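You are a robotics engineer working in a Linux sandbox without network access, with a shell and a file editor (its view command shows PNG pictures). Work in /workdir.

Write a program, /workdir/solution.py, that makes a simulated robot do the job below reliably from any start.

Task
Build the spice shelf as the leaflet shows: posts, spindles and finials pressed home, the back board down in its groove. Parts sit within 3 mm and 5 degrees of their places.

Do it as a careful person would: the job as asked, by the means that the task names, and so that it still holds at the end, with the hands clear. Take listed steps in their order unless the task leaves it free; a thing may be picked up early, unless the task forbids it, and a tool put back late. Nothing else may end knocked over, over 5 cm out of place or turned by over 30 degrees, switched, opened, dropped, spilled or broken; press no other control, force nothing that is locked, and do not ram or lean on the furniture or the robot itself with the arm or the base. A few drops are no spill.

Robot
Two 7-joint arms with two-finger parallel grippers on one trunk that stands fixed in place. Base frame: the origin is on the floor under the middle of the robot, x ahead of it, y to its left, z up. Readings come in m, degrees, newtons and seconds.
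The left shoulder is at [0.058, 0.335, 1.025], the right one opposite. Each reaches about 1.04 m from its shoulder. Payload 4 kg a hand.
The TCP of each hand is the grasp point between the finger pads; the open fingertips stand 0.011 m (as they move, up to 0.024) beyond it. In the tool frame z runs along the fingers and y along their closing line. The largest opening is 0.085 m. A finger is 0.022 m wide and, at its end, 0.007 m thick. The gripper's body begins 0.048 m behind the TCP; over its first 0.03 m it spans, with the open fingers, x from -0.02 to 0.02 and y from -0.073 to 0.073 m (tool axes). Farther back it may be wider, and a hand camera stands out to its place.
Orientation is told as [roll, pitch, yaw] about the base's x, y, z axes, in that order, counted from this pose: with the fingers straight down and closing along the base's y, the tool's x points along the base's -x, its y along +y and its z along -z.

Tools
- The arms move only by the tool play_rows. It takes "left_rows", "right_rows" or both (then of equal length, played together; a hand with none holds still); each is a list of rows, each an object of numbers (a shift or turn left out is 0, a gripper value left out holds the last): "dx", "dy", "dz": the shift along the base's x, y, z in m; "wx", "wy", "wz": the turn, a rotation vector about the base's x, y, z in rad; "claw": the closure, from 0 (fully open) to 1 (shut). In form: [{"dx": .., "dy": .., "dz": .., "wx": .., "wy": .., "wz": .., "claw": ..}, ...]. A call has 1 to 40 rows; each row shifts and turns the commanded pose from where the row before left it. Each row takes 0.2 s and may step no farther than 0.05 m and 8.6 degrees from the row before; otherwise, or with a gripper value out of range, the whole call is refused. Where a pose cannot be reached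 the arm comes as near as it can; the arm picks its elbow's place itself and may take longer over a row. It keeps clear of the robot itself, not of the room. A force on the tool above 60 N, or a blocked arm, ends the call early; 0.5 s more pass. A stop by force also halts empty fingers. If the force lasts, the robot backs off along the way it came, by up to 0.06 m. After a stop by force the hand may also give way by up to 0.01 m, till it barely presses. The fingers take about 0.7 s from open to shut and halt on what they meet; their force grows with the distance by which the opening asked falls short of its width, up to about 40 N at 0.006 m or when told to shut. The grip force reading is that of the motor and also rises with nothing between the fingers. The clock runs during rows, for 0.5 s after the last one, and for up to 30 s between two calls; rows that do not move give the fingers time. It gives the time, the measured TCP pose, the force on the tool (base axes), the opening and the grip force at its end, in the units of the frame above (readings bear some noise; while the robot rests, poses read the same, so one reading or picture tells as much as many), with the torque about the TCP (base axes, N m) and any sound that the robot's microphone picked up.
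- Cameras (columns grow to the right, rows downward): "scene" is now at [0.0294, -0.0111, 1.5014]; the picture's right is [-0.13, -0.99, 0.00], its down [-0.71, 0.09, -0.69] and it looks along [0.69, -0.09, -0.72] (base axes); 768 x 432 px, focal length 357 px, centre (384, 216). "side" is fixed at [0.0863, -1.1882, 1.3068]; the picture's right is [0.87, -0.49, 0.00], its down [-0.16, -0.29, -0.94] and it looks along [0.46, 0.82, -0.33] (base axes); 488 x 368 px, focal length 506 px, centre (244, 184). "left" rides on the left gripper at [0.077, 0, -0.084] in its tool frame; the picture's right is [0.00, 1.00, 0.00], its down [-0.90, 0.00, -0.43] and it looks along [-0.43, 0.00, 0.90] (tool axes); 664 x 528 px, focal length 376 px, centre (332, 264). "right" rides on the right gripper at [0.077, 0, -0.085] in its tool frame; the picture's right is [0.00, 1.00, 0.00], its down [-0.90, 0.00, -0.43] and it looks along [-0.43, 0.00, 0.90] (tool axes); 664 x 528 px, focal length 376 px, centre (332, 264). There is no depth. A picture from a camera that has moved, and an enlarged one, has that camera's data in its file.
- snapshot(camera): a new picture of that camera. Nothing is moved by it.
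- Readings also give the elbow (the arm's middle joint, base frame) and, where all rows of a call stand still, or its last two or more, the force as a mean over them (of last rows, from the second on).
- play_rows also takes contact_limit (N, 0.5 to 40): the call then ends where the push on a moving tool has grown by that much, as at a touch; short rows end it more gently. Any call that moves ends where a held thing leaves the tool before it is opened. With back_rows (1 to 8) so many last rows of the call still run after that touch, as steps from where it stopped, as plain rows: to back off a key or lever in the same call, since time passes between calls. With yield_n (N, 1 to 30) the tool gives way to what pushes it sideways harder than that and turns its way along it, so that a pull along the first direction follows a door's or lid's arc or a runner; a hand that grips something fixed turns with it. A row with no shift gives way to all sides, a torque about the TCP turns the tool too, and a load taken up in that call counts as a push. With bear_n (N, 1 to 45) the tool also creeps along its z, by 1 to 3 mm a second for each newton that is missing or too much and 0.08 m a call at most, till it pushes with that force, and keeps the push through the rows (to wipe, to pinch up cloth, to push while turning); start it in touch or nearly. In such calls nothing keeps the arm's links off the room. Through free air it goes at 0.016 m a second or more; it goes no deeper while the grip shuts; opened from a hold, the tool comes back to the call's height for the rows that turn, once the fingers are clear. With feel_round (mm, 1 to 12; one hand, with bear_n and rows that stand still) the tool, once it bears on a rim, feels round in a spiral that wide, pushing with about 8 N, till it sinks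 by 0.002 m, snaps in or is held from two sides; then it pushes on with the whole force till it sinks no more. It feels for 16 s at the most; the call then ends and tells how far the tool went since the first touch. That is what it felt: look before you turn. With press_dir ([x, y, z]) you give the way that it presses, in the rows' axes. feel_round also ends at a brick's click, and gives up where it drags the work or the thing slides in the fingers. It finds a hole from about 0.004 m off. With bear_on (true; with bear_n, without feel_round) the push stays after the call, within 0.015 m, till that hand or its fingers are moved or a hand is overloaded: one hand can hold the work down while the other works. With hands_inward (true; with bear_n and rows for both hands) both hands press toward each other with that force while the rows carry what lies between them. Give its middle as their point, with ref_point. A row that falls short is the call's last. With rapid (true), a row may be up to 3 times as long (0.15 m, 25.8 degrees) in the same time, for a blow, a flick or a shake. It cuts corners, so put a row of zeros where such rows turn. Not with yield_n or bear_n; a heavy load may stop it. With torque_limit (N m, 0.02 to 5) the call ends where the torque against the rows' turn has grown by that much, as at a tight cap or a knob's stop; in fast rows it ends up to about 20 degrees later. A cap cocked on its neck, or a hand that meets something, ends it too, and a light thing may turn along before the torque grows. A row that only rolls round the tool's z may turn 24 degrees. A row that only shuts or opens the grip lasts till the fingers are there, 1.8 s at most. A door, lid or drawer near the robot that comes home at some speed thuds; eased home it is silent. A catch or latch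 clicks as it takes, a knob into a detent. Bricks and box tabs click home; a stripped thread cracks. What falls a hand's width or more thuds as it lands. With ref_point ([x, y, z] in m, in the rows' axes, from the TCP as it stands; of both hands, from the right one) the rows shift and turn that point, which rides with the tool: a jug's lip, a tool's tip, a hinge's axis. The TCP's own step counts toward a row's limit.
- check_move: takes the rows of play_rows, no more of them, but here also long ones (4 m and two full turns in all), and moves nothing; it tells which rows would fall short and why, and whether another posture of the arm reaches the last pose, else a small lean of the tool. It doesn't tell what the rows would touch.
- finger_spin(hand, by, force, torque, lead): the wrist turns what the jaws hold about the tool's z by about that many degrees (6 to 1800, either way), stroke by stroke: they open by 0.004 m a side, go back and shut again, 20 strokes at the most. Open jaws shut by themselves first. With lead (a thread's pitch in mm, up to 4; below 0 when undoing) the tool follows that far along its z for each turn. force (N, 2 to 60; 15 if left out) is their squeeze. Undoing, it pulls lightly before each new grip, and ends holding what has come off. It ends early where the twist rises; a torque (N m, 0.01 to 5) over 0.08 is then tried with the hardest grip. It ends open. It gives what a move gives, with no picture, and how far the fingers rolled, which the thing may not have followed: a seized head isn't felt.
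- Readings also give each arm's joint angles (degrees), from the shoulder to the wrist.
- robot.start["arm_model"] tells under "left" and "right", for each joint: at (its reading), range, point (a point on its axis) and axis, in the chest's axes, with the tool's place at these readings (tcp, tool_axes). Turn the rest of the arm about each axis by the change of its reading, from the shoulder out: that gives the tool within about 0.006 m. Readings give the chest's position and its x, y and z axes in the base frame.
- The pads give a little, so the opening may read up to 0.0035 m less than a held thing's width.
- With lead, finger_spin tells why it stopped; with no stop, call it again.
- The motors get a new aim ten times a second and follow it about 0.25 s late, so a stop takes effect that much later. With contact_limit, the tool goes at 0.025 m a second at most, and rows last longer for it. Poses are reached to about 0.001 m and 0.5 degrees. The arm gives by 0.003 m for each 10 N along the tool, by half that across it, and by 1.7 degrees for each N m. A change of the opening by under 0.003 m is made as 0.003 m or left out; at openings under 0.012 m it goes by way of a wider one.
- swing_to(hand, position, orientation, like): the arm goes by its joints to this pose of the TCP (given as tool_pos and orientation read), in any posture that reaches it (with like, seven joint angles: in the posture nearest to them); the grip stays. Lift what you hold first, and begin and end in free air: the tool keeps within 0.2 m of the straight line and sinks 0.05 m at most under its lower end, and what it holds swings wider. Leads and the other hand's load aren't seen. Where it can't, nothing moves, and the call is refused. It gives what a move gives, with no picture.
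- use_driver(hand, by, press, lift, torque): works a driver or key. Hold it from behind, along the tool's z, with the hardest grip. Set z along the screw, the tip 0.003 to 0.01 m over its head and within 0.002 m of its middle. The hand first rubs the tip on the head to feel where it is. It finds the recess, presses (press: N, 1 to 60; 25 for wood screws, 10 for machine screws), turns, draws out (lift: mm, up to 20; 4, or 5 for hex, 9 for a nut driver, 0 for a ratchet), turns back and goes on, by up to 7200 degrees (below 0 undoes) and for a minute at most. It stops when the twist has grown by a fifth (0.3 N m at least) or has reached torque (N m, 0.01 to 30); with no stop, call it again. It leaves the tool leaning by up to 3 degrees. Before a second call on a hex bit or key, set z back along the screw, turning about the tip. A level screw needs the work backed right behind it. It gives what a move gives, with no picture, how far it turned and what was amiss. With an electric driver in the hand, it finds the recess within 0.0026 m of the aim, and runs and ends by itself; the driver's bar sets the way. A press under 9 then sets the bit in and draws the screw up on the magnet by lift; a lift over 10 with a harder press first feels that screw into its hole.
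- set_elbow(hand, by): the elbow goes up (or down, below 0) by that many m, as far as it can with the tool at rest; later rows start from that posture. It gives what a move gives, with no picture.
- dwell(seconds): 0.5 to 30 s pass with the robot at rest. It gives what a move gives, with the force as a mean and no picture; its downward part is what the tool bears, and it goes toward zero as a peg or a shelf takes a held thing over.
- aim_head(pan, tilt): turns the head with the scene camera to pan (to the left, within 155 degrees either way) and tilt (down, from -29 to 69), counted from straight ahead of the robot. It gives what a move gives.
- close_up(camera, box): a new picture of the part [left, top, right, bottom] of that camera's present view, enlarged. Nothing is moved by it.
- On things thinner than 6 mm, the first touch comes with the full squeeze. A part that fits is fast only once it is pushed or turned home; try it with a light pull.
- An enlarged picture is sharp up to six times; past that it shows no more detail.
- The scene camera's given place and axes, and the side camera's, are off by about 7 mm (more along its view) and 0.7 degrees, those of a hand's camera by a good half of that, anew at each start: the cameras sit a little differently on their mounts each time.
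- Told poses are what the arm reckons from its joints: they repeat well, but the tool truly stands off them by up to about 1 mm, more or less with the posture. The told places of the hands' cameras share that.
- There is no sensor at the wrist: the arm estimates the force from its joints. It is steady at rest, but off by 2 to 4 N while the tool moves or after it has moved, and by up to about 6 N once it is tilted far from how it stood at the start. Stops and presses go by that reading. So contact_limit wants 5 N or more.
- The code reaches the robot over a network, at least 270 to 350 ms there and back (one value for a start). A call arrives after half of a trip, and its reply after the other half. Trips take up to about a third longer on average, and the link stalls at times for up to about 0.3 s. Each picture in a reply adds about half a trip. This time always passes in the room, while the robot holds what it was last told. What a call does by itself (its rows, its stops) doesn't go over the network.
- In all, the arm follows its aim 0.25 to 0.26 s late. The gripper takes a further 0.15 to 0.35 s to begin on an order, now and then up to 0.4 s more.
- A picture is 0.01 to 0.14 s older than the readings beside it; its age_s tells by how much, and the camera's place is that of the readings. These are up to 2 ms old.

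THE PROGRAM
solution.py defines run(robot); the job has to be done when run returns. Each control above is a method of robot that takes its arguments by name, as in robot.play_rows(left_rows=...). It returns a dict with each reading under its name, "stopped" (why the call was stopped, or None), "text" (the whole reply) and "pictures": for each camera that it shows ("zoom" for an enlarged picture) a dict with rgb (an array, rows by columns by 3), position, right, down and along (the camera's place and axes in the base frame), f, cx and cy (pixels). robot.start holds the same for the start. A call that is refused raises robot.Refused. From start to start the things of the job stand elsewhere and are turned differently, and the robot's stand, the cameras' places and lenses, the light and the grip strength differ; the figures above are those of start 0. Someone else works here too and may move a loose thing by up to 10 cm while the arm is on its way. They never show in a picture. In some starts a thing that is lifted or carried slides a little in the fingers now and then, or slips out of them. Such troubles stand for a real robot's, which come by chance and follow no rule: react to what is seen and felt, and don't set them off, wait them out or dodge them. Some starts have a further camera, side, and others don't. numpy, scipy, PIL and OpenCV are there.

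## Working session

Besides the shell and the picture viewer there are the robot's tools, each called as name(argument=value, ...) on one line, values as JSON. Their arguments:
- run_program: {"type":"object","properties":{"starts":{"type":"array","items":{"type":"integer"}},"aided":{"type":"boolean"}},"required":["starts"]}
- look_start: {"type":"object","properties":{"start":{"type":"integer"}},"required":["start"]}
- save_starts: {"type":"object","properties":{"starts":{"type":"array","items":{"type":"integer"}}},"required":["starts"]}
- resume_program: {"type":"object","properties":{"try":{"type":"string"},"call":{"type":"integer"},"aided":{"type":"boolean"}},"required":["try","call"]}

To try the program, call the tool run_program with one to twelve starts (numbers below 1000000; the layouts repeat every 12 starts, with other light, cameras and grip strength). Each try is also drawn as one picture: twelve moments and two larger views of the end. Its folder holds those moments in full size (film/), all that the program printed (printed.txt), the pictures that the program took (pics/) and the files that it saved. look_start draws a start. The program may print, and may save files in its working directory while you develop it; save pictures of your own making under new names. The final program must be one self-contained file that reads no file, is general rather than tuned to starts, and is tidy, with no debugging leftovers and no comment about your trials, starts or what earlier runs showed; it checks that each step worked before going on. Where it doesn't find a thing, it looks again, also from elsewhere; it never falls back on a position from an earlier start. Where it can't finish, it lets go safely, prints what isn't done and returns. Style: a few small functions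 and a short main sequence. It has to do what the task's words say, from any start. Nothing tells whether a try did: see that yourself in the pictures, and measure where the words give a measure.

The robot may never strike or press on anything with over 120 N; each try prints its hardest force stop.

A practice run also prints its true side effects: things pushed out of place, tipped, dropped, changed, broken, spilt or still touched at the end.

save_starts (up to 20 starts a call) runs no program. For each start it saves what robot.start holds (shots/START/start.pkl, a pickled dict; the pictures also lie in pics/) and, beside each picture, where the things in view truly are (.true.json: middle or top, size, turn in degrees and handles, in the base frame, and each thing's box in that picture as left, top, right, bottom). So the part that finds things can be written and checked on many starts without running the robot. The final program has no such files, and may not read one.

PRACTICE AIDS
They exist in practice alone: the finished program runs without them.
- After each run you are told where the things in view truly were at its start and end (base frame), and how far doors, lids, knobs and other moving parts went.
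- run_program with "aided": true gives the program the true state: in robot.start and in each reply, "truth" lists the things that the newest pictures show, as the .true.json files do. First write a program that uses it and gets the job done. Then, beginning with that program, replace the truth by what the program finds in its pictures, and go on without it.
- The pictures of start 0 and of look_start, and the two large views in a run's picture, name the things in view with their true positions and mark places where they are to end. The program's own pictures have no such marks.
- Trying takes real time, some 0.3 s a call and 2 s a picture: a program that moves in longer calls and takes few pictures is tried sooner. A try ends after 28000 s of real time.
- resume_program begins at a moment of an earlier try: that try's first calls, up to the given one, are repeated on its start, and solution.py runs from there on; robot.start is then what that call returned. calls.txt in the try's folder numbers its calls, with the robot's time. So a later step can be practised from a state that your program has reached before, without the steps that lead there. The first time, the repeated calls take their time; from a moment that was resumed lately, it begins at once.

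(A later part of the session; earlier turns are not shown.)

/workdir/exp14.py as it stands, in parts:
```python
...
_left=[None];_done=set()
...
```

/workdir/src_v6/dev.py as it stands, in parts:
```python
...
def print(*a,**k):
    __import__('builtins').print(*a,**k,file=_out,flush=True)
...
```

```bash
cd /workdir && cat src/f_bench.py
```

```text
# ---------------------------------------------------------------- the bench

LOOKOUTS = [np.array([x, y, TRAY]) for x, y in ((-0.01, -0.3), (-0.19, -0.2), (-0.19, 0.1), (-0.01, 0), (-0.01, 0.3),
                                                  (-0.19, 0.38), (-0.12, -0.48), (0.1, -0.2), (0.1, 0.2))]


class Bench:
    """The arms, and what is known of the parts."""

    def __init__(self, robot):
        kit = find_kit(robot)
        self.arms, self.busy = [Arm(robot, side, kit) for side in ("left", "right")], None
        self.lost_at, self.chance = LOOKOUTS[0], np.random.default_rng(0)
        self.rail, self.board = Part(RAIL, frame(p=RAIL_REST)), Part(BOARD, frame(p=BOARD_REST))
        self.parts = [self.rail, self.board] + [Part(SPINDLE, SPINDLE.standing(p)) for p in SPINDLE_RESTS]

    def prepare(self):
        for arm in self.arms:
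            arm.swing(arm.rest)
        self.arms = [arm for arm in self.arms if np.linalg.norm(arm.shoulder[:2]) < 0.88]
        for arm in self.arms:
            self.use(arm)
            if not any(self.calibrate(arm, y) for y in (0.03, 0.07, -0.01)):
                raise Unfinished("the shelf's holes can't be made out")
        for kind in (POST, FINIAL):
            self.search(kind)
        for p in self.parts[9:]: print('FOUND', p.kind.name, mm(p.kind.middle(p.pose)), p.pose[:3,2].round(2)) #dev

    def others(self, part):
        return [other for other in self.parts if other is not part]

    def loose(self, kind):
        return [part for part in self.parts if part.kind is kind and not part.built]

    def use(self, arm):
        """Sends the other arm aside, and unwinds this one if need be."""
        if self.busy not in (None, arm):
            self.travel(self.busy, self.busy.rest)
        self.busy = arm
        if arm and arm.wound:
            print('  unwind', arm.read('joint angles').round()) #dev
            self.travel(arm, arm.outstretched)
            with contextlib.suppress(arm.robot.Refused):
                arm.swing(arm.outstretched)
            print('  unwound', arm.read('joint angles').round()) #dev

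    def travel(self, arm, target):
        for _ in range(2):
            poses = way(arm, target, self.others(arm.load))
            if arm.play(poses + poses[-1:] * 2):
                return
            arm.rise()
        raise Unfinished("something is in the arm's way")

    def viewpoint(self, arm, point, distance, side):
        """The cost and the pose of the best look at a point: straight down, or aslant from a side (1 or -1)."""
        angles = ((50, 42), side * np.array([70, 50, 90, 30])) if side else ((25, 32, 40, 48), (0, -30, 30, -60, 60))
        poses = np.array([sighting(point, leaning(arm.bearing(point) + swing, tilt), distance)
                          for tilt, swing in itertools.product(*angles)])
        costs = arm.strain(poses) + 0.1 * np.arange(len(poses))
        costs[room(poses, hand_balls(OPEN), self.parts) < 0.012] = np.inf
        return costs.min(), poses[costs.argmin()]

    def look_down(self, point, distance=0.3, side=0):
        """A picture from over a point, or None if neither hand gets there."""
        costs = [self.viewpoint(arm, point, distance, side)[0] + 1.5 * (arm is not self.busy)
                 + 3 * np.linalg.norm(point - arm.shoulder) for arm in self.arms]
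        if not np.isfinite(min(costs)):
            return None
        arm = self.arms[int(np.argmin(costs))]
        self.use(arm)
        self.travel(arm, self.viewpoint(arm, point, distance, side)[1])
        if arm.width < 0.08:
            arm.grip(OPEN)
        return self.register(arm.look())

    def calibrate(self, arm, aside):
        """Finds the kit and the camera's mount exactly, from the shelf's holes seen from three sides."""
        point, sightings, arm.mount = np.array([-0.045, aside * arm.sign, 0]), [], np.eye(4)
        for swing, tilt, distance in ((0, 22, 0.27), (75, 25, 0.21), (-75, 25, 0.21)):
            self.travel(arm, sighting(point, leaning(arm.bearing(point) + swing, tilt), distance))
            view = arm.look()
            if not sightings:
                holes, doubt = np.r_[HOLES, RAIL_HOLES + RAIL_REST], np.array([0.06, 0.036, 0.03])
                arm.kit = arm.kit @ match_holes([view], holes, -doubt, doubt + 0.001 * Z, 4)
                view.pose = inverse(arm.kit) @ view.told
                tray = grid((-0.095, -0.15), (-0.07, 0.15), TRAY, 0.003)
                arm.tray_tint = np.median(view.sample(view.project(tray), tints(view.rgb))[view.shows(tray)], 0)
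            sightings.append((view, *find_holes(view, HOLES, HOLE_RADII, 0.014)))
            if len(sightings[-1][1]) < 3:
                return False
            arm.adjust(sightings)
        views, camera = [view for view, _, _ in sightings], CAMERA @ shifted(arm.mount, -Z * arm.mount[2, 3])
        pads = [(view, PAD_CORNER * (1, side, 1), find_pad(views, camera, side)) for side in (1, -1)]
        miss = arm.adjust(sightings, pads)
        for other in self.arms[self.arms.index(arm) + 1:]:
            other.kit = arm.kit
        return miss < 2.5

    def follow(self, motion, view):
        """Takes account of the kit having slid on the table."""
        motion = frame(turn(rotvec(motion[:3, :3]) * Z), motion[:3, 3] * (1, 1, 0))
        print('  follow', mm(motion[:2, 3]), np.degrees(rotvec(motion[:3, :3]))[2].round(2)) #dev
        view.pose = inverse(motion) @ view.pose
        for arm in self.arms:
            arm.kit = arm.kit @ motion

    def register(self, view):
        """Follows the kit by the open holes of the shelf, or by those of the rail once that is on.
        Till then it follows the rail, too. Gives the picture back."""
        rail = self.rail
        holes, radii = (apply(rail.pose, RAIL_HOLES), RAIL_RADII) if rail.built else (HOLES, HOLE_RADII)
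        filled = [part.pose[1, 3] for part in self.parts if part.built and (part.kind is POST or not rail.built)]
        free = np.array([all(abs(y - other) > 0.01 for other in filled) for y in HOLE_Y])
        for search in (0.01, 0.018):
            seen, pixels = find_holes(view, holes[free], radii[free], search)
            print('  holes', len(seen)) #dev
            if len(seen):
                self.follow(fit_holes(view, seen, pixels, [0.003, 0.003, 0.0007, 0, 0, 0.003]), view)
                break
        if not rail.built:
            rail.pose = locate_rail(view, rail.pose)
        return view

    def evidence(self, view, kind, sought=None):
        evidence = Evidence(view, kind)
        for part in self.others(sought):
            if part.kind in (kind, RAIL) or part.built:
                evidence.blank(part)
        return evidence

    def missing(self, kind):
        return sum(part.kind is kind for part in self.parts) < kind.count

    def search(self, kind, closely=False):
        """Looks over the bench, beginning where a part was last lost, till all of a kind are accounted for."""
        for point in [self.lost_at] + sorted(LOOKOUTS, key=lambda point: np.linalg.norm(point - self.lost_at)):
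            view = self.missing(kind) and self.look_down(point)
            if view and closely:
                hints = detect(self.evidence(view, kind))
                print('  likely', mm([h.middle for h in hints]).round().astype(int).tolist()) #dev
                for hint in hints:
                    self.survey(kind, hint.middle, [hint])
                if point is self.lost_at:
                    self.survey(kind, point)
            elif view:
                for each in filter(self.missing, (POST, SPINDLE, FINIAL)):
                    self.parts += detect(self.evidence(view, each))
                    for p in self.loose(each): truth_of(self.busy, p) #dev

    def survey(self, kind, point, hints=()):
        """Looks at a place from three sides for a missing part, however it lies or leans there."""
        views = [self.look_down(point * (1, 1, 0), 0.25, side) for side in (1, 0, -1) if self.missing(kind)]
        evidences = [self.evidence(view, kind) for view in views if view]
        if len(evidences) > 1:
            pose = triangulate(evidences, point, 0.06, hints)
            print('  SURVEY', _n[0], len(evidences), mm(kind.middle(pose)).round(), pose[:3, 2].round(2), np.mean([e.quality(pose) for e in evidences], 0).round(2), round(MARGIN, 3)) #dev
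            if (mean_quality(evidences, pose) > (0.45, 0.2)).all():
                self.parts.append(Part(kind, pose))
                truth_of(self.busy, self.parts[-1]) #dev

    def find_rail(self):
        views = [self.look_down(x * X, 0.28) for x in (-0.08, -0.2, 0.02)]
        self.rail.pose = fallen_rail([self.evidence(view, RAIL, self.rail) for view in views if view])
        print('  RAIL', _n[0], mm(self.rail.middle), np.degrees(rotvec(self.rail.pose[:3, :3])).round(), [(mm(apply(inverse(self.busy.kit), t['centre'])).round(), t['tilt']) for t in self.busy.truth if 'rail' in t['name']]) #dev

    def forget(self, part, near):
        self.parts.remove(part)
        self.lost_at = near * (1, 1, 0)

    def locate(self, part, view):
        """Updates a part's pose from a picture; False if that doesn't show it there."""
        evidence = self.evidence(view, part.kind, part)
        if found := evidence.accepts(pose := evidence.refine(part.pose)):
            part.pose = pose
        truth_of(self.busy, part, found) #dev
        return found

    def staging(self, part, seat):
        """Free places on the tray where a part can be laid, each with the cost of building it in from there."""
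        kind, others = part.kind, self.others(part)
        spots = np.array([frame(p=p) for p in grid((-0.1, -0.37), (0.11, 0.38), TRAY, 0.01).reshape(-1, 3)])
        ring = np.array([np.r_[r * heading(a) + 0.008 * Z, 0]
                         for a in range(0, 360, 15) for r in (0.01, 0.02, 0.03, 0.04)])
        free = spots[room(spots, ring, others) > 0.0065][:, :3, 3]
        goals = []
        for arm in self.arms:
            detour = abs(free[:, 1] - max(part.middle[1], -0.22))
            spot = free[(abs(np.linalg.norm(free - arm.shoulder, axis=1) - 0.65) + 0.3 * detour).argmin()]
            for swing in range(-90, 91, 30):
                laid = Part(kind, kind.lying(spot, arm.bearing(spot) + 180 + swing))
                if laid.level:
                    goals.append((laid.pose, Plan(arm, laid, side_holds(kind), [(seat, 0)], others).cost))
        return [goal for goal in goals if np.isfinite(goal[1])]

    def direct(self, part, holds, seat):
        return cheapest(Plan(arm, part, holds, [(seat, 0.5 * (arm is not self.busy))], self.others(part))
                        for arm in self.arms)

    def plan(self, part, seat):
        """How to build a part in, or else how to lay it on the tray so that this can be done."""
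        plan = self.direct(part, side_holds(part.kind), seat)
        if plan and plan.cost < 8 and part.level:
            return plan
        goals = [(pose, cost + 1) for pose, cost in self.staging(part, seat)]
        plans = [Plan(arm, part, holds(part.kind), goals, self.others(part))
                 for arm in self.arms for holds in (side_holds, end_holds)]
        return cheapest(plans + [plan] * bool(plan and part.level)) or plan

    def plan_shove(self, part):
        """How to push a part that is hemmed in to where it can be gripped; failing that, anywhere but into another."""
        kind, others, plans = part.kind, self.others(part), []
        for toward, distance in itertools.product((Y, -Y, Z, -Z), (0.006, 0.012, 0.025)):
            goal = shifted(part.pose, unit(part.pose[:3, :3] @ toward * (1, 1, 0)) * distance)
            costs = [30 - 200 * distance + 10 * self.chance.random()]
            if room(goal[None], kind.core, others) > -0.002:
                costs += [best_spins(arm, goal, holds(kind), others)[0].min() + 4 * self.chance.random()
                          for arm in self.arms for holds in (side_holds, end_holds)]
            if apart(Part(kind, goal), others) > -0.001:
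                plans += [Plan(arm, part, shove_holds(kind, toward), [(goal, min(costs))], others) for arm in self.arms]
        return cheapest(plans)

    def plan_rail(self, places):
        """How to lay the rail at the first free one of some places, as nearly flat as can be."""
        others = self.others(self.rail)
        free = [x for x in places if apart(Part(RAIL, resting(RAIL, frame(p=x * X))), others) > 0.002]
        goals = [(resting(RAIL, frame(turn(roll * Y), x * X - turn(roll * Y)[:, 2] * RAIL.centre)), 8 * roll ** 2)
                 for x in free[:1] for roll in np.radians([0, 20, -20, 40, -40, 55, -55, 70, -70])]
        return cheapest(Plan(arm, self.rail, rail_holds(roll, 0.006, (0.009, 0.005, 0.002, -0.002)), goals, others)
                        for arm in self.arms for roll in range(-120, 121, 15))

    def approach(self, plan):
        """Brings the hand over a part and gives a picture from there."""
        showplan(plan) #dev
        self.use(plan.arm)
        plan.arm.grip(plan.holds.opening)
        self.travel(plan.arm, withdrawn(plan.pick, 0.05))
        return plan.arm.look()
```

```bash
cd /workdir && cat src/g_steps.py src/h_main.py src/dev.py
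```

```text
# ---------------------------------------------------------------- taking and leaving

def close_in(bench, plan):
    """Brings the hand over a part and sees just where that is, from above if need be; False if it has moved off."""
    part, view = plan.part, bench.approach(plan)
    found = bench.locate(part, bench.register(view) if part.built else view)
    if not found and (view := bench.look_down(part.middle, 0.24)):
        found = bench.locate(part, view) and plan.picking() is not None and bench.approach(plan)
    if found and plan.picking() is not None:
        return True
    bench.forget(part, part.middle)
    return False


def descend(plan):
    """Brings the fingers down to a part; False if it has moved off or something is in their way."""
    arm, tool = plan.arm, plan.picking()
    return (tool is not None and arm.move(arm.within_reach(withdrawn(tool, 0.03)), speed=0.1)
            and arm.move(tool, loaded=plan.holds.width == 0, contact_limit=10))


def take(plan, slack=0.003):
    """Grips a part; False if it isn't in the fingers."""
    arm, part, planned = plan.arm, plan.part, inverse(plan.pick) @ plan.start
    if descend(plan):
        arm.grip(0)
        if plan.holds.width - slack < arm.width < np.ptp(apply(planned, part.kind.solids)[..., 1]) + slack:
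            seen = inverse(arm.pose) @ part.pose
            arm.load, arm.picked = part, arm.pose
            arm.hold = shifted(planned, (part.kind.middle(seen) - part.kind.middle(planned)) * (1, 0, 1))
            print('  took', round(arm.width * 1e3, 1), mm(arm.hold[:3, 3])) #dev
            return True
    arm.tried.append(plan.pick)
    arm.grip(plan.holds.opening)
    arm.rise()
    return False


def let_go(arm):
    arm.load = None
    arm.grip(min(arm.width + 0.012, OPEN))
    arm.rise()


def lay(bench, arm, tool):
    """Sets the held part down with the tool at a pose."""
    bench.travel(arm, shifted(tool, 0.025 * Z))
    arm.move(tool, contact_limit=6)
    let_go(arm)


def put_back(bench, arm):
    lay(bench, arm, arm.picked)


def shove(bench, plan):
    """Pushes a part along with the shut fingers; on top of it they roll it, which takes twice the way."""
    arm = plan.arm
    if descend(plan):
        stroke = (plan.place - plan.pick)[:3, 3] * (2 if (arm.pose - arm.aim)[2, 3] > 0.002 else 1)
        print('  stroke', mm(stroke), mm((arm.pose - arm.aim)[:3, 3])) #dev
        arm.move(arm.within_reach(shifted(arm.aim, stroke + 0.003 * unit(stroke))), contact_limit=8)
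    arm.rise()
    bench.forget(plan.part, plan.goal[:3, 3])


def move_rail(bench, *places):
    """Lays the rail at one of some places, if it can be gripped, and sees where it has come to lie."""
    if plan := bench.plan_rail(places):
        bench.register(bench.approach(plan))
        try:
            if take(plan, slack=0.0105):
                lay(bench, plan.arm, plan.placing())
        except Dropped:
            let_go(plan.arm)
    bench.find_rail()


def leave_built(plan):
    plan.part.built, plan.part.pose = True, plan.goal
    let_go(plan.arm)


# ---------------------------------------------------------------- posts, spindles and finials

def cleared(bench, arm, pose):
    """A pose raised till the hand and its load have room there."""
    while room(arm.within_reach(pose)[None], arm.balls, bench.others(arm.load)) < 0.012:
        pose = shifted(pose, 0.005 * Z)
    return pose


def skirt_holder(bench, arm):
    """Carries a part from behind the posts' holder round its end: falling on its edge, it would roll off the tray."""
    x, y, _ = arm.load.middle
    if x > 0.035 and y < -0.23:
        bench.travel(arm, cleared(bench, arm, shifted(arm.pose, (np.clip(x, 0.08, 0.1) - x, -0.21 - y, 0))))


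def overlook(bench, plan):
    """A pose over a part's place, as far back as it takes for the camera to see that past the fingers."""
    tool = plan.placing()
    for back in np.arange(0.015, 0.09, 0.005):
        pose = shifted(tool, 0.025 * Z - back * unit(tool[:3, 0] * (1, 1, 0)))
        seen = apply(inverse(pose @ CAMERA), plan.goal[:3, 3] + plan.part.kind.pin * Z)
        if seen[1] < -0.1 * seen[2]:
            break
    return cleared(bench, plan.arm, pose)


def enter(bench, plan, radius):
    """Brings the held part into its hole or onto its pin, feeling round if need be; True if it is there."""
    arm = plan.arm
    arm.look() #dev
    bench.travel(arm, overlook(bench, plan))
    bench.register(arm.look())
    note(arm) #dev
    tool, arm.heard = plan.placing(), ""
    bench.travel(arm, shifted(tool, 0.017 * Z))
    arm.move(shifted(tool, -0.008 * Z), contact_limit=7)
    print('  touch', mm(arm.pose[:3, 3] - tool[:3, 3])) #dev

    def inside():
        return arm.snapped or arm.pose[2, 3] < tool[2, 3] + 0.004

    if not inside():
        arm.push(7, tool[2, 3] + 0.004)
    return inside() or arm.feel(10, radius) or inside()


def tamp(bench, part):
    """Presses a part home from above with the shut fingers, if it is seen in its place; True if it is home."""
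    seat, plan = part.pose, bench.direct(part, top_holds(part.kind), part.pose)
    if plan is None:
        raise Unfinished(f"a {part.kind.name} can't be pressed home")
    if not close_in(bench, plan):
        return False
    arm, top = plan.arm, plan.pick[2, 3]
    arm.move(shifted(plan.pick, 0.012 * Z), speed=0.07)
    arm.heard = ""
    arm.move(shifted(plan.pick, -0.006 * Z), contact_limit=7)
    print('  tamp', mm(arm.pose[:3, 3] - plan.pick[:3, 3])) #dev
    part.pose, home = seat, arm.push(35, top - 0.003) or abs(arm.pose[2, 3] - top) < 0.002
    print('  tamped', mm(arm.pose[:3, 3] - plan.pick[:3, 3]), arm.snapped) #dev
    arm.rise()
    if not home:
        bench.forget(part, part.middle)
    return home


def press(bench, plan):
    """Presses the held part home, and from above if it slides in the fingers; True if it is home."""
    inside = any(enter(bench, plan, radius) for radius in (4, 8))
    snapped = plan.arm.push(30 if inside else 20, plan.placing()[2, 3] - 0.0025)
    print('  pressed', mm((plan.arm.pose - plan.placing())[:3, 3]), snapped) #dev
    if not (inside or snapped):
        put_back(bench, plan.arm)
        bench.forget(plan.part, plan.part.middle)
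        return False
    leave_built(plan)
    return snapped or tamp(bench, plan.part)


def options(bench, parts, seat):
    """Plans for loose parts, the plainest first: to grip one, to do so with the rail moved aside, to free one."""
    yield from (bench.plan(part, seat) for part in parts)
    if not bench.rail.built and apart(bench.rail, parts) < 0.03:
        move_rail(bench, *((-0.18, -0.172, -0.124) if bench.rail.middle[0] > -0.15 else (-0.11, -0.1)))
        yield from (bench.plan(part, seat) for part in parts)
    yield from map(bench.plan_shove, parts)


def choose(bench, kind, seat):
    """The plan for a loose part of a kind: one that is in the seat's way, else the nearest, the front row first."""
    bench.search(kind, closely=kind is not FINIAL)
    bench.search(kind)
    parts = sorted(bench.loose(kind), key=lambda part: abs(part.middle[1] - seat[1, 3]) + part.middle[0] / 2)
    parts = [part for part in parts if apart(Part(kind, seat), [part]) < 0.002] or parts
    if plan := next(filter(None, options(bench, parts, seat)), None):
        return plan
    raise Unfinished(f"no {kind.name} can be {'gripped' if parts else 'found'}")


def advance(bench, plan, seat):
    """Shoves a part, lays it elsewhere or builds it in, as the plan has it; True if it is then home."""
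    if plan.holds.width == 0:
        shove(bench, plan)
    elif not take(plan):
        bench.forget(plan.part, plan.part.middle)
    else:
        skirt_holder(bench, plan.arm)
        if plan.goal is seat:
            return press(bench, plan)
        lay(bench, plan.arm, plan.placing())
        plan.part.pose = plan.goal
    return False


def fit_turned(bench, kind, point):
    """Finds a post, spindle or finial and presses it home at a point."""
    seat = kind.standing(point)
    for _ in range(20):
        plan = choose(bench, kind, seat)
        try:
            if close_in(bench, plan) and advance(bench, plan, seat):
                return
        except Dropped:
            bench.forget(plan.part, plan.arm.pose[:3, 3])
            let_go(plan.arm)
    raise Unfinished(f"a {kind.name} won't go in")


# ---------------------------------------------------------------- the rail

def seat_rail(bench, plan):
    """Takes the rail and lowers it over the pins; True if it has come down on the shoulders."""
    arm = plan.arm
    bench.use(arm)
    view = bench.look_down(np.array([-0.02, 0, 0.03]), 0.25)
    bench.follow(Evidence(view, SPINDLE_ROW).refine(np.eye(4)), view)
    bench.register(bench.approach(plan))
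    if not take(plan):
        return False
    tool = plan.placing()
    bench.travel(arm, shifted(tool, 0.035 * Z))
    arm.look() #dev
    note(arm) #dev
    arm.move(shifted(tool, 0.027 * Z), speed=0.05)
    arm.heard = ""
    arm.move(shifted(tool, -0.01 * Z), contact_limit=7)
    print('  touch', mm(arm.pose[:3, 3] - tool[:3, 3])) #dev
    if arm.pose[2, 3] > tool[2, 3] + 0.004:
        arm.feel(10, 3)
    arm.push(15, tool[2, 3] - 0.003)
    print('  pressed', mm(arm.pose[:3, 3] - tool[:3, 3]), arm.snapped) #dev
    if arm.pose[2, 3] > tool[2, 3] + 0.002:
        put_back(bench, arm)
        return False
    leave_built(plan)
    return True


def fit_rail(bench):
    """Puts the rail on; if it has fallen askew or into a corner, it is first laid on its rests again."""
    rail = bench.rail
    for _ in range(8):
        plan = rail.level and bench.direct(rail, RAIL_HOLDS, frame(p=RAIL_HOME))
        if not plan:
            move_rail(bench, -0.108, -0.118, -0.1)
            continue
        try:
            if seat_rail(bench, plan):
                return
        except Dropped:
            let_go(plan.arm)
        bench.find_rail()
    raise Unfinished("the rail won't go on")


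# ---------------------------------------------------------------- the back board

FREE_LEAN = np.radians(4.25)


def take_board(bench):
    """Lifts the back board out of its slot. Where it stands at the end of the arms' reach, it is
    leaned toward the robot as little as will do."""
    board = bench.board
    evidence = Evidence(bench.look_down(np.array([0.03, 0, 0.03])), BOARD)
    places = (evidence.refine(frame(p=p)) for p in (BOARD_REST, BOARD_HOME, 0.02 * X, 0.078 * X + TRAY * Z))
    if (standing := next(filter(evidence.accepts, places), None)) is None:
        raise Unfinished("the back board isn't seen standing")
    print('  board', mm(standing[:3, 3]), np.degrees(rotvec(standing[:3, :3])).round(2)) #dev
    for lean in np.radians([0, 3] + list(np.arange(5, 11, 0.25))):
        free = pivoted(standing, -min(lean, FREE_LEAN) * Y, standing[:3, 3] + 0.01 * Z)
        board.pose = pivoted(free, -max(lean - FREE_LEAN, 0) * Y, apply(free, 0.075 * Z))
        if plan := bench.direct(board, BOARD_HOLDS, frame(p=BOARD_HOME)):
            break
    else:
        raise Unfinished("the back board is out of reach")
    print('  lean', np.degrees(lean)) #dev
    bench.approach(plan)
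    if take(plan):
        if plan.arm.pull(0.026 * free[:3, 2], 12):
            return plan
        let_go(plan.arm)
    board.pose = standing
    return None


def slot_board(bench, arm):
    """Feels the held board into the groove, one corner first; True if it went down all the way."""
    flat = frame(p=(0.02, 0, 0)) @ inverse(arm.hold)
    bench.travel(arm, shifted(flat, 0.015 * Z))
    arm.probe(-0.03 * Z, 10)
    print('  flat', mm(arm.pose[:3, 3] - flat[:3, 3])) #dev
    arm.hold = inverse(arm.pose) @ shifted(arm.held, -Z * arm.held[2, 3])
    corner = np.array([0.0335, 0.165, 0])

    def tipped(shift, lean, pitch):
        pose = pivoted(frame(p=BOARD_HOME * (1, 1, 0)), np.radians([-pitch, -lean, 0]), corner)
        return shifted(pose, shift) @ inverse(arm.hold)

    arm.move(shifted(arm.pose, 0.012 * Z), tipped((0.003, -0.012, 0.008), 6, 2.5), speed=0.05)
    arm.look() #dev
    note(arm) #dev
    arm.move(tipped((0.003, -0.012, -0.003), 6, 2.5), tipped((-0.004, -0.012, -0.0035), 6, 2.5),
             tipped((-0.002, -0.012, -0.004), 6, 2.5), speed=0.01, loaded=True)
    arm.probe(0.027 * Y, 7)
    dy = (arm.aim - tipped((0, 0, 0), 6, 2.5))[1, 3]
    print('  wall', mm(dy)) #dev
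    arm.look() #dev
    arm.move(*(tipped((-0.002, dy + 0.001, -0.004), 6, pitch) for pitch in np.linspace(2.5, 0, 8)),
             *(tipped((0, dy, -0.004), lean, 0) for lean in (4, 2, 0)), speed=0.01, loaded=True)
    arm.probe(-0.02 * Z, 12)
    print('  depth', mm(arm.held[:3, 3]), np.degrees(rotvec(arm.held[:3, :3])).round(2)) #dev
    arm.look() #dev
    return arm.held[2, 3] < 0.002 - GROOVE_DEPTH and abs(arm.held[1, 3]) < 0.005


def fit_board(bench):
    for _ in range(4):
        try:
            if plan := take_board(bench):
                if not any(slot_board(bench, plan.arm) for _ in range(3)):
                    break
                return leave_built(plan)
        except Dropped:
            let_go(bench.busy)
    raise Unfinished("the back board won't go into its groove")



# ---------------------------------------------------------------- the job

STEPS = ([("the corner posts", fit_turned, POST, hole) for hole in POST.sockets]
         + [("the spindles", fit_turned, SPINDLE, hole) for hole in HOLES[1:8]]
         + [("the rail", fit_rail)]
         + [("the finials", fit_turned, FINIAL, pin) for pin in FINIAL.sockets]
         + [("the back board", fit_board)])


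def clear_hands(bench):
    """Sets down whatever is still held, and takes the hands away."""
    arm = bench.busy
    if arm and arm.load is bench.board:
        arm.probe(-0.15 * Z, 6)
        let_go(arm)
    elif arm and arm.load:
        put_back(bench, arm)
    bench.use(None)


def run(robot):
    bench, steps = None, list(STEPS)
    try:
        bench = Bench(robot)
        bench.prepare()
        while steps:
            _, step, *arguments = steps[0]
            step(bench, *arguments)
            steps.pop(0)
        print("The shelf is built.")
    except Exception as trouble:
        import traceback; print(traceback.format_exc()) #dev
        print(f"Stopped: {trouble}. Not done: {', '.join(dict.fromkeys(step[0] for step in steps))}.")
    if bench:
        with contextlib.suppress(Unfinished, Dropped, robot.Refused):
            clear_hands(bench)


import sys, os, pickle, time
np.set_printoptions(precision=4,suppress=True,linewidth=170)
_run='runs' in os.getcwd()
_out=open('log.txt','w') if _run else sys.stdout
def print(*a,**k):
    __import__('builtins').print(*a,**k,file=_out,flush=True)
def mm(v): return np.round(np.array(v)*1000,1)
def show(a,tag=''):
    r=a.reading
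    extra=[l for l in r['text'].split('\n') if not l.startswith(('left_','right_','chest','head','clock','left joints','right joints'))]
    print(tag,a.side[0],'t',r['clock'],'p',mm(a.pose[:3,3]),'off',mm(a.pose[:3,3]-a.aim[:3,3]),np.degrees(rotvec(a.pose[:3,:3]@a.aim[:3,:3].T)).round(1),'F',a.force.round(1),'w',round(a.width*1000,1),'q',a.read('joint angles').round().astype(int),*extra)
_n=[0]
def record(a,v,reply):
    _n[0]+=1
    d=dict(v.__dict__);d['rgb']=d['rgb'].astype(np.uint8)
    T=a.truth=reply.get('truth') or []
    os.makedirs('v',exist_ok=True);pickle.dump((d,a.side,a.kit,a.mount,a.pose,a.width,T),open('v/%03d.pkl'%_n[0],'wb'))
    near=[t for t in T if any(k in t['name'] for k in('post','finial','spindle','rail','back')) and np.linalg.norm(np.array(t['centre'])-a.base_pose[:3,3])<.07]
    print('    view',_n[0],*['| %s %s tilt %s'%(t['name'].split()[-1],mm(apply(inverse(a.kit),t['centre'])).round().astype(int),t['tilt']) for t in near])
def desc(T):
    z=T[:3,2];x=T[:3,0];return 'p%s tilt %.0f az %.0f cam az %.0f z %.1f'%(mm(T[:3,3]).round().astype(int),np.degrees(np.arccos(np.clip(-z[2],-1,1))),np.degrees(np.arctan2(z[1],z[0])),np.degrees(np.arctan2(x[1],x[0])),x[2])
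def showplan(p):
    k=p.part.kind
    print('PLAN',k.name,p.arm.side,'direct' if p.goal[2,2]>.9 else 'DRAG' if p.holds.width==0 else 'relay','w%.0f'%(p.holds.width*1e3),'cost %.1f'%p.cost,'part',mm(p.part.middle).round(),p.part.pose[:3,2].round(2),'\n   pick',desc(p.pick),'| place',desc(p.place),'| hold',mm((inverse(p.pick)@p.part.pose)[:3,3]))
def note(a):
    pickle.dump(dict(hold=a.hold,kind=a.load.kind.name),open('v/%03d.note'%_n[0],'wb'))
    k=a.load.kind;c=apply(a.kit@a.held,Z*np.ptp(k.solids[...,2])/2)
    t=min((t for t in a.truth if k.name in t['name']),key=lambda t:np.linalg.norm(c-t['centre']),default=None)
    if t: print('  inhand',_n[0],mm((t['centre']-c)@a.base_pose[:3,:3]).round().astype(int),'tilt',t['tilt'])
def truth_of(a,p,found=None):
    k=p.kind;c=apply(p.pose,Z*k.length/2)
    T=[t for t in getattr(a,'truth',[]) if k.name in t['name']]
    if not T: return
    t=min(T,key=lambda t:np.linalg.norm(apply(inverse(a.kit),t['centre'])-c));e=c-apply(inverse(a.kit),t['centre'])
    dt=np.degrees(np.arccos(np.clip(p.pose[2,2],-1,1)))-t['tilt']
    if found is False or abs(e).max()>.0025 or abs(dt)>8: print('  SEEN',_n[0],k.name,found,mm(c).round(),'err',mm(e).round(),round(dt))
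```

```bash
cd /workdir && ls runs | sed 's/_start.*//' | uniq -c | tr '\n' ' '; echo; ls runs/026_start709; head -c 1500 runs/026_start709/calls.txt; echo ...; cat tposts.py; cat exp14.py
```

```text
      1 002       1 004       1 005       1 006       1 007       1 008      12 009       4 010       4 011       4 012       4 013       8 014       4 015       4 016      12 017       2 018       4 019      12 020      12 021       4 022       4 023      12 024       8 025      12 026      12 027 
calls.txt
film
film.png
pics
printed.txt
solution.py
1 8.9 s swing_to
2 17.1 s swing_to
3 22.2 s play_rows
4 22.5 s snapshot
5 27.5 s play_rows
6 27.8 s snapshot
7 34.6 s play_rows
8 34.9 s snapshot
9 41.0 s play_rows
10 46.0 s play_rows
11 46.2 s snapshot
12 51.2 s play_rows
13 51.5 s snapshot
14 58.2 s play_rows
15 58.5 s snapshot
16 62.4 s play_rows
17 62.7 s snapshot
18 69.4 s play_rows
19 72.6 s play_rows
20 72.8 s snapshot
21 74.5 s play_rows
22 76.8 s play_rows
23 78.2 s play_rows
24 84.4 s play_rows
25 86.6 s play_rows
26 88.0 s play_rows
27 90.0 s play_rows
28 91.2 s play_rows
29 94.0 s play_rows
30 94.2 s snapshot
31 99.5 s play_rows
32 101.3 s play_rows
33 101.5 s snapshot
34 108.5 s play_rows
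35 108.8 s snapshot
36 113.6 s play_rows
37 113.9 s snapshot
38 118.7 s play_rows
39 118.9 s snapshot
40 123.7 s play_rows
41 129.9 s play_rows
42 130.1 s snapshot
43 131.8 s play_rows
44 134.2 s play_rows
45 135.9 s play_rows
46 142.8 s play_rows
47 143.0 s snapshot
48 146.2 s play_rows
49 148.1 s play_rows
50 149.5 s play_rows
51 150.9 s play_rows
52 152.3 s play_rows
53 153.7 s play_rows
54 155.0 s play_rows
55 156.4 s play_rows
56 157.8 s play_rows
57 159.2 s play_rows
58 161.2 s play_rows
59 162.2 s play_rows
60 167.2 s play_rows
61 167.5 s snapshot
62 172.7 s play_rows
63 174.5 s play_rows
64 174.8 s snapshot
65 180.8 s play_rows
66 181.1 s snapshot
67 185.2 s play_rows
68 185.5 s snapshot
69 189.6 s play_rows
70 189.9 s snapshot
71 194.7 s play_rows
72 200.7 s play_rows
73 201.0 s snapshot
74 202.6 s play_rows
75 205.0 s...
import glob,re,pickle,numpy as np,sys
kind=sys.argv[1]
for d in sorted(glob.glob('runs/0[12]*')):
    try: L=open(d+'/log.txt').read().split('\n')
    except: continue
    cur=None;pick=None
    for i,l in enumerate(L):
        if l.startswith('PLAN'): cur=l.split()[1];pick=re.search(r'part \[([^]]*)\]',l);pick=pick and pick.group(1)
        if ('play DROPPED' in l) and cur==kind:
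            p=re.search(r' p \[([^]]*)\]',l).group(1);real='left the tool' in l and 'INJECT' not in ' '.join(L[i-2:i])
            vs=[int(m.group(1)) for x in L[i:] if (m:=re.match(r'\s+view (\d+)',x))][:14]
            pos={}
            for n in vs:
                dd,side,kit,mount,pose,w,T=pickle.load(open(d+'/v/%03d.pkl'%n,'rb'))[:7]
                for t in T:
                    if kind in t['name']:
                        c=np.linalg.inv(kit)@np.r_[t['centre'],1]
                        if not any(np.linalg.norm(c[:3]-q)<.02 for q in pos.values()) and not (abs(c[0]+.038)<.003 and t['tilt']<2): pos[len(pos)]=c[:3]
                if len(pos)>=1 and n>vs[0]+1 and kind!='post': break
            print(d[5:],'REAL' if real else 'inj','from',' '.join(pick.split()) if pick else '','| at',np.array(p.split(),float).round(),'->',[tuple((q*1000).round().astype(int).tolist()) for q in pos.values()][:3])

# practice only: each post is let go once, somewhere on its first 0.3 m
_rng=np.random.default_rng(None)
_travel=Bench.travel
_left=[None];_done=set()
def _travel2(self,arm,target):
    if arm.load and arm.load.kind is POST:
        poses=way(arm,target,self.others(arm.load))
        if _left[0] is None and arm.load.middle[0]>.02: _left[0]=int(_rng.integers(6,30))
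        print('  leg',len(poses),'top',mm(max(p[2,3] for p in poses)-arm.picked[2,3]),'to',mm(POST.middle(target@arm.hold)).round())
        if _left[0] is not None:
            if _left[0]<=len(poses):
                k=max(_left[0],3);_left[0]=None
                path=[arm.base_aim]+[arm.kit@T for T in poses[:k]][:38]
                rows=[dict(zip(("dx","dy","dz","wx","wy","wz"),np.r_[b[:3,3]-a[:3,3],rotvec(b[:3,:3]@a[:3,:3].T)].tolist())) for a,b in zip(path,path[1:])]
                rows[max(0,len(rows)-3)]['claw']=float(max(0,1-(arm.width+.02)/OPEN))
                at=POST.middle(poses[k-1]@arm.hold);ax=(poses[k-1]@arm.hold)[:3,2]
                arm.reading=arm.robot.play_rows(**{arm.side+'_rows':rows+[{},{}]});arm.base_aim=arm.base_pose
                print('INJECT',mm(arm.load.middle).round(),'at',mm(at).round(),ax.round(1),k)
                arm.load=None
                raise Dropped('practice')
            _left[0]-=len(poses)
    _travel(self,arm,target)
Bench.travel=_travel2
def run(robot):
    bench=Bench(robot);bench.prepare()
    todo=sorted(bench.loose(POST),key=lambda p:-p.middle[1])
    for i,part in enumerate(todo):
        seat=POST.standing(POST.sockets[i]);_left[0]=None
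        try:
            for _ in range(3):
                if part not in bench.parts: bench.parts.append(part)
                plan=bench.plan(part,seat)
                if close_in(bench,plan): advance(bench,plan,seat);break
        except Dropped:
            plan.arm.rise();bench.use(None)
            T=[apply(inverse(plan.arm.kit),t['centre']) for t in robot.snapshot(camera='scene')['truth'] if 'post' in t['name']]
            o=todo[1-i];c=max(T,key=lambda c:np.linalg.norm(c-o.middle));part.pose=POST.laid(c,Y)
            print('ENDED',mm(c).round())
    bench.use(None)
```

```bash
cd /workdir && for r in 012 013 014 020 024; do for d in runs/${r}_*; do [ -f $d/log.txt ] && awk -v d=$d '/^PLAN/{k=$2} /DROPPED/{print d, k, $5, $6, $7, $8, $9, $10, $11}' $d/log.txt; done; done; cat tleaf.py; cat inject.py
```

```text
runs/014_start15 spindle 245.9 p [-89.5 -60.9 105.3] off [
runs/020_start300 post 156.9 p [ 76.2 -354.2 41.4] off
runs/020_start302 spindle 230.4 p [-89.8 -92.2 125.6] off [
runs/020_start302 finial 770.8 p [ -59.6 -308.3 82.8] off
runs/020_start304 spindle 320.4 p [ 14.1 255.5 127.3] off
runs/020_start304 spindle 559.4 p [-18.3 228.4 116.9] off [
runs/020_start305 post 148.9 p [-116.8 -296.5 65.7] off [
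runs/020_start305 spindle 351.9 p [ -3.7 196.3 116.9] off
runs/020_start306 rail 492.5 p [-42.4 1.9 98.9] off [68.6
runs/020_start309 spindle 443.6 p [-38.4 184.8 121.2] off [
runs/024_start601 finial 531.3 p [-117.5 -41.9 72.3] off [
runs/024_start601 finial 561.6 p [-163.7 -92.5 22.6] off [
runs/024_start601 finial 608.6 p [-109.9 -128. 43.8] off [-0.2
runs/024_start601 finial 752.9 p [ -74.7 -211.5 49.8] off
runs/024_start602 rail 545.3 p [-85.1 4.4 95.3] off [24.7
runs/024_start602 finial 655.7 p [ -97.7 -173.8 52. ]
runs/024_start607 rail 479.5 p [-110.3 0.8 75.6] off [
import glob,pickle,numpy as np
exec(open('src/a_base.py').read());exec(open('src/b_kit.py').read())
TY={0:.02,1:.06,2:-.09,3:0,4:0,5:-.098,6:-.03,7:-.04,8:-.11,9:.07,10:.08,11:-.085}
KY={0:-.13,8:-.08,6:.02}
rows=[]
for d in sorted(glob.glob('shots/*'),key=lambda d:int(d[6:])%12):
    n=int(d[6:]);L=n%12;s=pickle.load(open(d+'/start.pkl','rb'))
    kit=frame(turn(np.pi/4*Z),(.598,.484,.77)) if L in(5,7) else frame(p=(.715,KY.get(L,-.03),.77))
    v=View(s['pictures']['scene'],lambda T:inverse(kit)@T)
    ys=np.arange(-.45,.45,.005)
    pts=np.array([[(.2+.4*z,y,z) for y in ys] for z in np.arange(-.02,.14,.004)])
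    im=v.sample(v.project(pts))
    light=np.percentile(np.log(im.min(-1)+6),80,axis=0)
    k=np.r_[-np.ones(8),np.ones(8),np.zeros(68),np.ones(8),-np.ones(8)]
    sc=np.convolve(light,k,'valid');y=ys[sc.argmax()+50]-.0025
    print(n,L,round(y*1000),round((y-TY[L])*1000),round(sc.max()/16,2),end=' | ')
    rows.append(cv2.resize(im[::-1],None,fx=2,fy=1.5))
cv2.imwrite('pics/leaf.png',np.hstack([np.vstack(rows[i::3]) for i in range(3)])[...,::-1])

# practice only: lets go of carried parts at random, to exercise the recovery
_rng=np.random.default_rng(None)
_N=[0,0];_MAX=[2,2]
_travel=Bench.travel
def _drop(arm,poses,k):
    path=[arm.base_aim]+[arm.kit@T for T in poses[:k]][:38]
    rows=[dict(zip(("dx","dy","dz","wx","wy","wz"),np.r_[b[:3,3]-a[:3,3],rotvec(b[:3,:3]@a[:3,:3].T)].tolist())) for a,b in zip(path,path[1:])]
    rows[max(0,len(rows)-3)]['claw']=float(max(0,1-(arm.width+.02)/OPEN))
    kind=arm.load.kind.name
    arm.reading=arm.robot.play_rows(**{arm.side+'_rows':rows+[{},{}]});arm.base_aim=arm.base_pose
    print('INJECT',kind,mm(arm.held[:3,3]).round(),k,len(poses))
    arm.grip(0)
def _travel2(self,arm,target):
    if arm.load and np.linalg.norm((target-arm.pose)[:3,3])>.04 and np.linalg.norm((arm.picked-arm.pose)[:3,3])<.005:
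        poses=way(arm,target,self.others(arm.load));kind=arm.load.kind
        if kind is RAIL and _N[1]<_MAX[1] and sum(p.built for p in self.parts)==9:
            _N[1]+=1;_drop(arm,poses,len(poses)+int(_rng.integers(-2,4)))
        elif isinstance(kind,Turned) and _N[0]<_MAX[0] and _rng.random()<.36:
            _N[0]+=1;_drop(arm,poses,int(_rng.integers(5,min(len(poses),28)+3)))
    _travel(self,arm,target)
Bench.travel=_travel2
def run(robot):
    bench=Bench(robot);bench.prepare()
    for name,step,*a in STEPS[:-1]:
        try: step(bench,*a)
        except (Unfinished,Dropped,robot.Refused) as e:
            print('\nRESULT fail',name,e)
            if bench.busy.load: let_go(bench.busy)
            if a: a[0].count-=bench.missing(a[0])
    bench.use(None)
```

```bash
cd /workdir && ls runs/026_start709/film runs/026_start709/pics | head -60; cat runs/026_start709/printed.txt; python3 - <<'E'
import json
d=json.load(open('shots/0/pics/000_scene.true.json')) if __import__('os').path.exists('shots/0/pics/000_scene.true.json') else None
print(json.dumps(d)[:2500] if d else __import__('os').listdir('shots/0'))
E
```

```text
runs/026_start709/film:
00_0s.png
01_22s.png
02_41s.png
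03_58s.png
04_84s.png
05_109s.png
06_143s.png
07_173s.png
08_213s.png
09_259s.png
10_310s.png
11_352s.png

runs/026_start709/pics:
000_left.json
000_left.png
000_right.json
000_right.png
000_scene.json
000_scene.png
000_side.json
000_side.png
007_left.json
007_left.png
010_left.json
010_left.png
013_left.json
013_left.png
017_right.json
017_right.png
020_right.json
020_right.png
024_right.json
024_right.png
026_right.json
026_right.png
030_right.json
030_right.png
043_right.json
043_right.png
047_right.json
047_right.png
050_right.json
050_right.png
052_right.json
052_right.png
055_right.json
055_right.png
059_right.json
059_right.png
065_right.json
065_right.png
081_right.json
081_right.png
085_right.json
085_right.png
087_right.json
087_right.png
090_right.json
Stopped: no post can be found. Not done: the corner posts, the spindles, the rail, the finials, the back board.
{"time_s": 0.0, "things": [{"name": "gallery rail", "centre": [0.605, -0.13, 0.77], "size": [0.352, 0.02, 0.012], "yaw": -90.0, "tilt": 0, "foot_top_z": [0.764, 0.776], "box": [334, 238, 470, 260]}, {"name": "arched back board", "centre": [0.825, -0.13, 0.796], "size": [0.33, 0.008, 0.088], "yaw": -90.0, "tilt": 0, "foot_top_z": [0.752, 0.84], "box": [334, 173, 446, 202]}, {"name": "turned spindle", "centre": [0.675, 0.24, 0.786], "size": [0.013, 0.013, 0.063], "yaw": -90.0, "tilt": 0, "foot_top_z": [0.755, 0.818], "box": [254, 230, 263, 246]}, {"name": "turned spindle", "centre": [0.675, 0.194, 0.786], "size": [0.013, 0.013, 0.063], "yaw": -90.0, "tilt": 0, "foot_top_z": [0.755, 0.818], "box": [272, 228, 281, 244]}, {"name": "turned spindle", "centre": [0.675, 0.148, 0.786], "size": [0.013, 0.013, 0.063], "yaw": -90.0, "tilt": 0, "foot_top_z": [0.755, 0.818], "box": [290, 227, 298, 242]}, {"name": "turned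 spindle", "centre": [0.675, 0.102, 0.786], "size": [0.013, 0.013, 0.063], "yaw": -90.0, "tilt": 0, "foot_top_z": [0.755, 0.818], "box": [308, 225, 315, 241]}, {"name": "turned spindle", "centre": [0.75, 0.217, 0.786], "size": [0.013, 0.013, 0.063], "yaw": -90.0, "tilt": 0, "foot_top_z": [0.755, 0.818], "box": [266, 209, 274, 224]}, {"name": "turned spindle", "centre": [0.75, 0.171, 0.786], "size": [0.013, 0.013, 0.063], "yaw": -90.0, "tilt": 0, "foot_top_z": [0.755, 0.818], "box": [283, 207, 291, 223]}, {"name": "turned spindle", "centre": [0.75, 0.125, 0.786], "size": [0.013, 0.013, 0.063], "yaw": -90.0, "tilt": 0, "foot_top_z": [0.755, 0.818], "box": [300, 206, 307, 221]}, {"name": "corner post", "centre": [0.77, -0.358, 0.762], "size": [0.02, 0.02, 0.076], "yaw": 177.0, "tilt": 90, "foot_top_z": [0.752, 0.772], "box": [462, 197, 469, 208]}, {"name": "brass finial", "centre": [0.685, -0.37, 0.763], "size": [0.02, 0.02, 0.022], "yaw": -143.0, "tilt": 0, "foot_top_z": [0.752, 0.774]}, {"name": "corner post", "centre": [0.825, -0.482, 0.762], "size": [0.02, 0.02, 0.076], "yaw": -111.0, "tilt": 90, "foot_top_z": [0.752, 0.772]}, {"name": "brass finial", "centre": [0.511, -0.237, 0.75], "size": [0.02, 0.02, 0.022], "yaw": 35.0, "tilt": 94, "foot_top_z": [0.736, 0.763], "box": [446, 274, 455, 285]}, {"name": "lettered mug", "centre": [0.44, 0.895, 0.978], "size": [0.115, 0.08, 0.097], "yaw": -38.0, "tilt": 0, "foot_top_z": [0.929, 1.026]}, {"name": "water bottle", "centre": [0.581, 0.914, 1.046], "size": [0.073, 0.073, 0.233], "yaw": 20.0, "tilt": 0, "foot_t
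```

View /workdir/runs/026_start709/film.png

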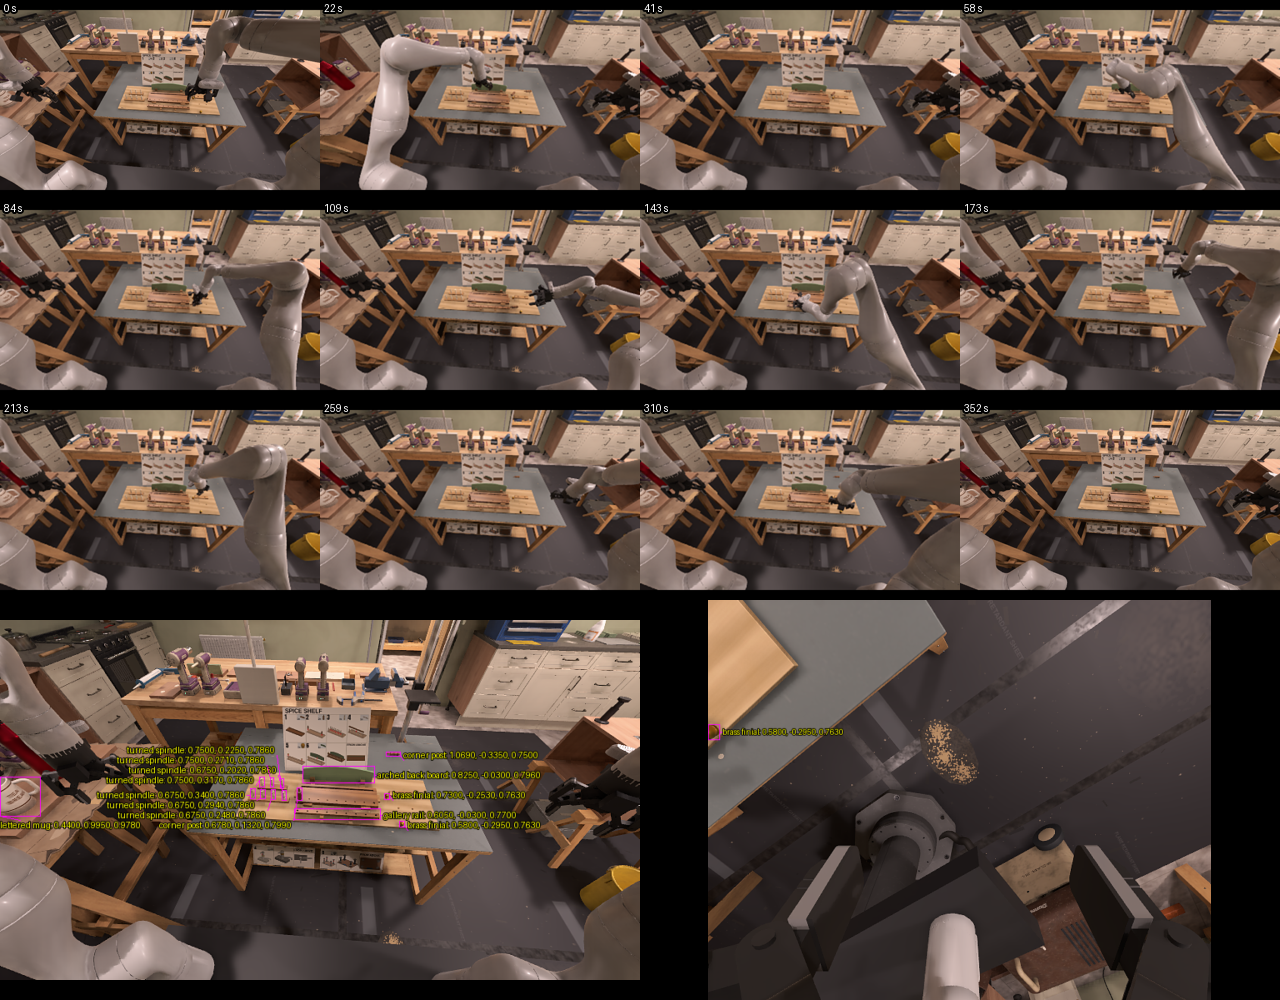

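```bash
cd /workdir && cat mont.py; python3 - <<'E'
import json,glob,numpy as np
for f in sorted(glob.glob('runs/026_start709/pics/*_right.json'))+sorted(glob.glob('runs/026_start709/pics/*_left.json')):
    d=json.load(open(f));p=np.array(d['position']);a=np.array(d['along']);s=p+a*(0.75-p[2])/a[2]
    if s[0]>.78: print(f,(p-(.715,-.03,.77)).round(2),(s-(.715,-.03,.77)).round(2),np.round(a,2))
E
```

```text
import sys
from PIL import Image, ImageDraw
def mont(files,out,cols=2,scale=1.0):
    ims=[Image.open(f).convert('RGB') for f in files]
    ims=[i.resize((int(i.width*scale),int(i.height*scale)),Image.LANCZOS) for i in ims]
    w=max(i.width for i in ims);h=max(i.height for i in ims)
    rows=(len(ims)+cols-1)//cols
    W=Image.new('RGB',(w*cols,h*rows))
    for j,i in enumerate(ims):
        ImageDraw.Draw(i).text((4,2),files[j].split('/')[-1],fill=(255,255,0))
        W.paste(i,((j%cols)*w,(j//cols)*h))
    W.save(out)
if __name__=='__main__':
    mont(sys.argv[4:],sys.argv[1],int(sys.argv[2]),float(sys.argv[3]))
runs/026_start709/pics/030_right.json [ 0.12 -0.27  0.16] [ 0.08 -0.24 -0.02] [-0.22  0.16 -0.96]
runs/026_start709/pics/081_right.json [ 0.08 -0.26  0.1 ] [ 0.12 -0.43 -0.02] [ 0.19 -0.81 -0.56]
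runs/026_start709/pics/085_right.json [ 0.11 -0.38  0.3 ] [ 0.11 -0.38 -0.02] [-0.01  0.   -1.  ]
runs/026_start709/pics/087_right.json [ 0.03 -0.45  0.23] [ 0.11 -0.37 -0.02] [ 0.3   0.29 -0.91]
runs/026_start709/pics/090_right.json [ 0.11 -0.38  0.25] [ 0.1  -0.38 -0.02] [-0.01  0.   -1.  ]
runs/026_start709/pics/092_right.json [ 0.05 -0.29  0.23] [ 0.11 -0.39 -0.02] [ 0.24 -0.34 -0.91]
runs/026_start709/pics/096_right.json [ 0.07 -0.26  0.09] [ 0.11 -0.43 -0.02] [ 0.2  -0.81 -0.56]
runs/026_start709/pics/118_right.json [ 0.1  -0.2   0.28] [ 0.1  -0.2  -0.02] [-0.01 -0.   -1.  ]
runs/026_start709/pics/130_right.json [0.04 0.16 0.27] [ 0.1   0.2  -0.02] [ 0.21  0.14 -0.97]
runs/026_start709/pics/141_right.json [ 0.1  -0.2   0.28] [ 0.1  -0.2  -0.02] [-0.01 -0.   -1.  ]
runs/026_start709/pics/153_right.json [0.04 0.16 0.27] [ 0.1   0.2  -0.02] [ 0.2   0.14 -0.97]
```

```bash
cd /workdir && python3 mont.py pics/m.png 2 0.8 runs/026_start709/pics/118_right.png runs/026_start709/pics/130_right.png runs/026_start709/pics/085_right.png runs/026_start709/pics/000_side.png
```

```text
(no output)
```

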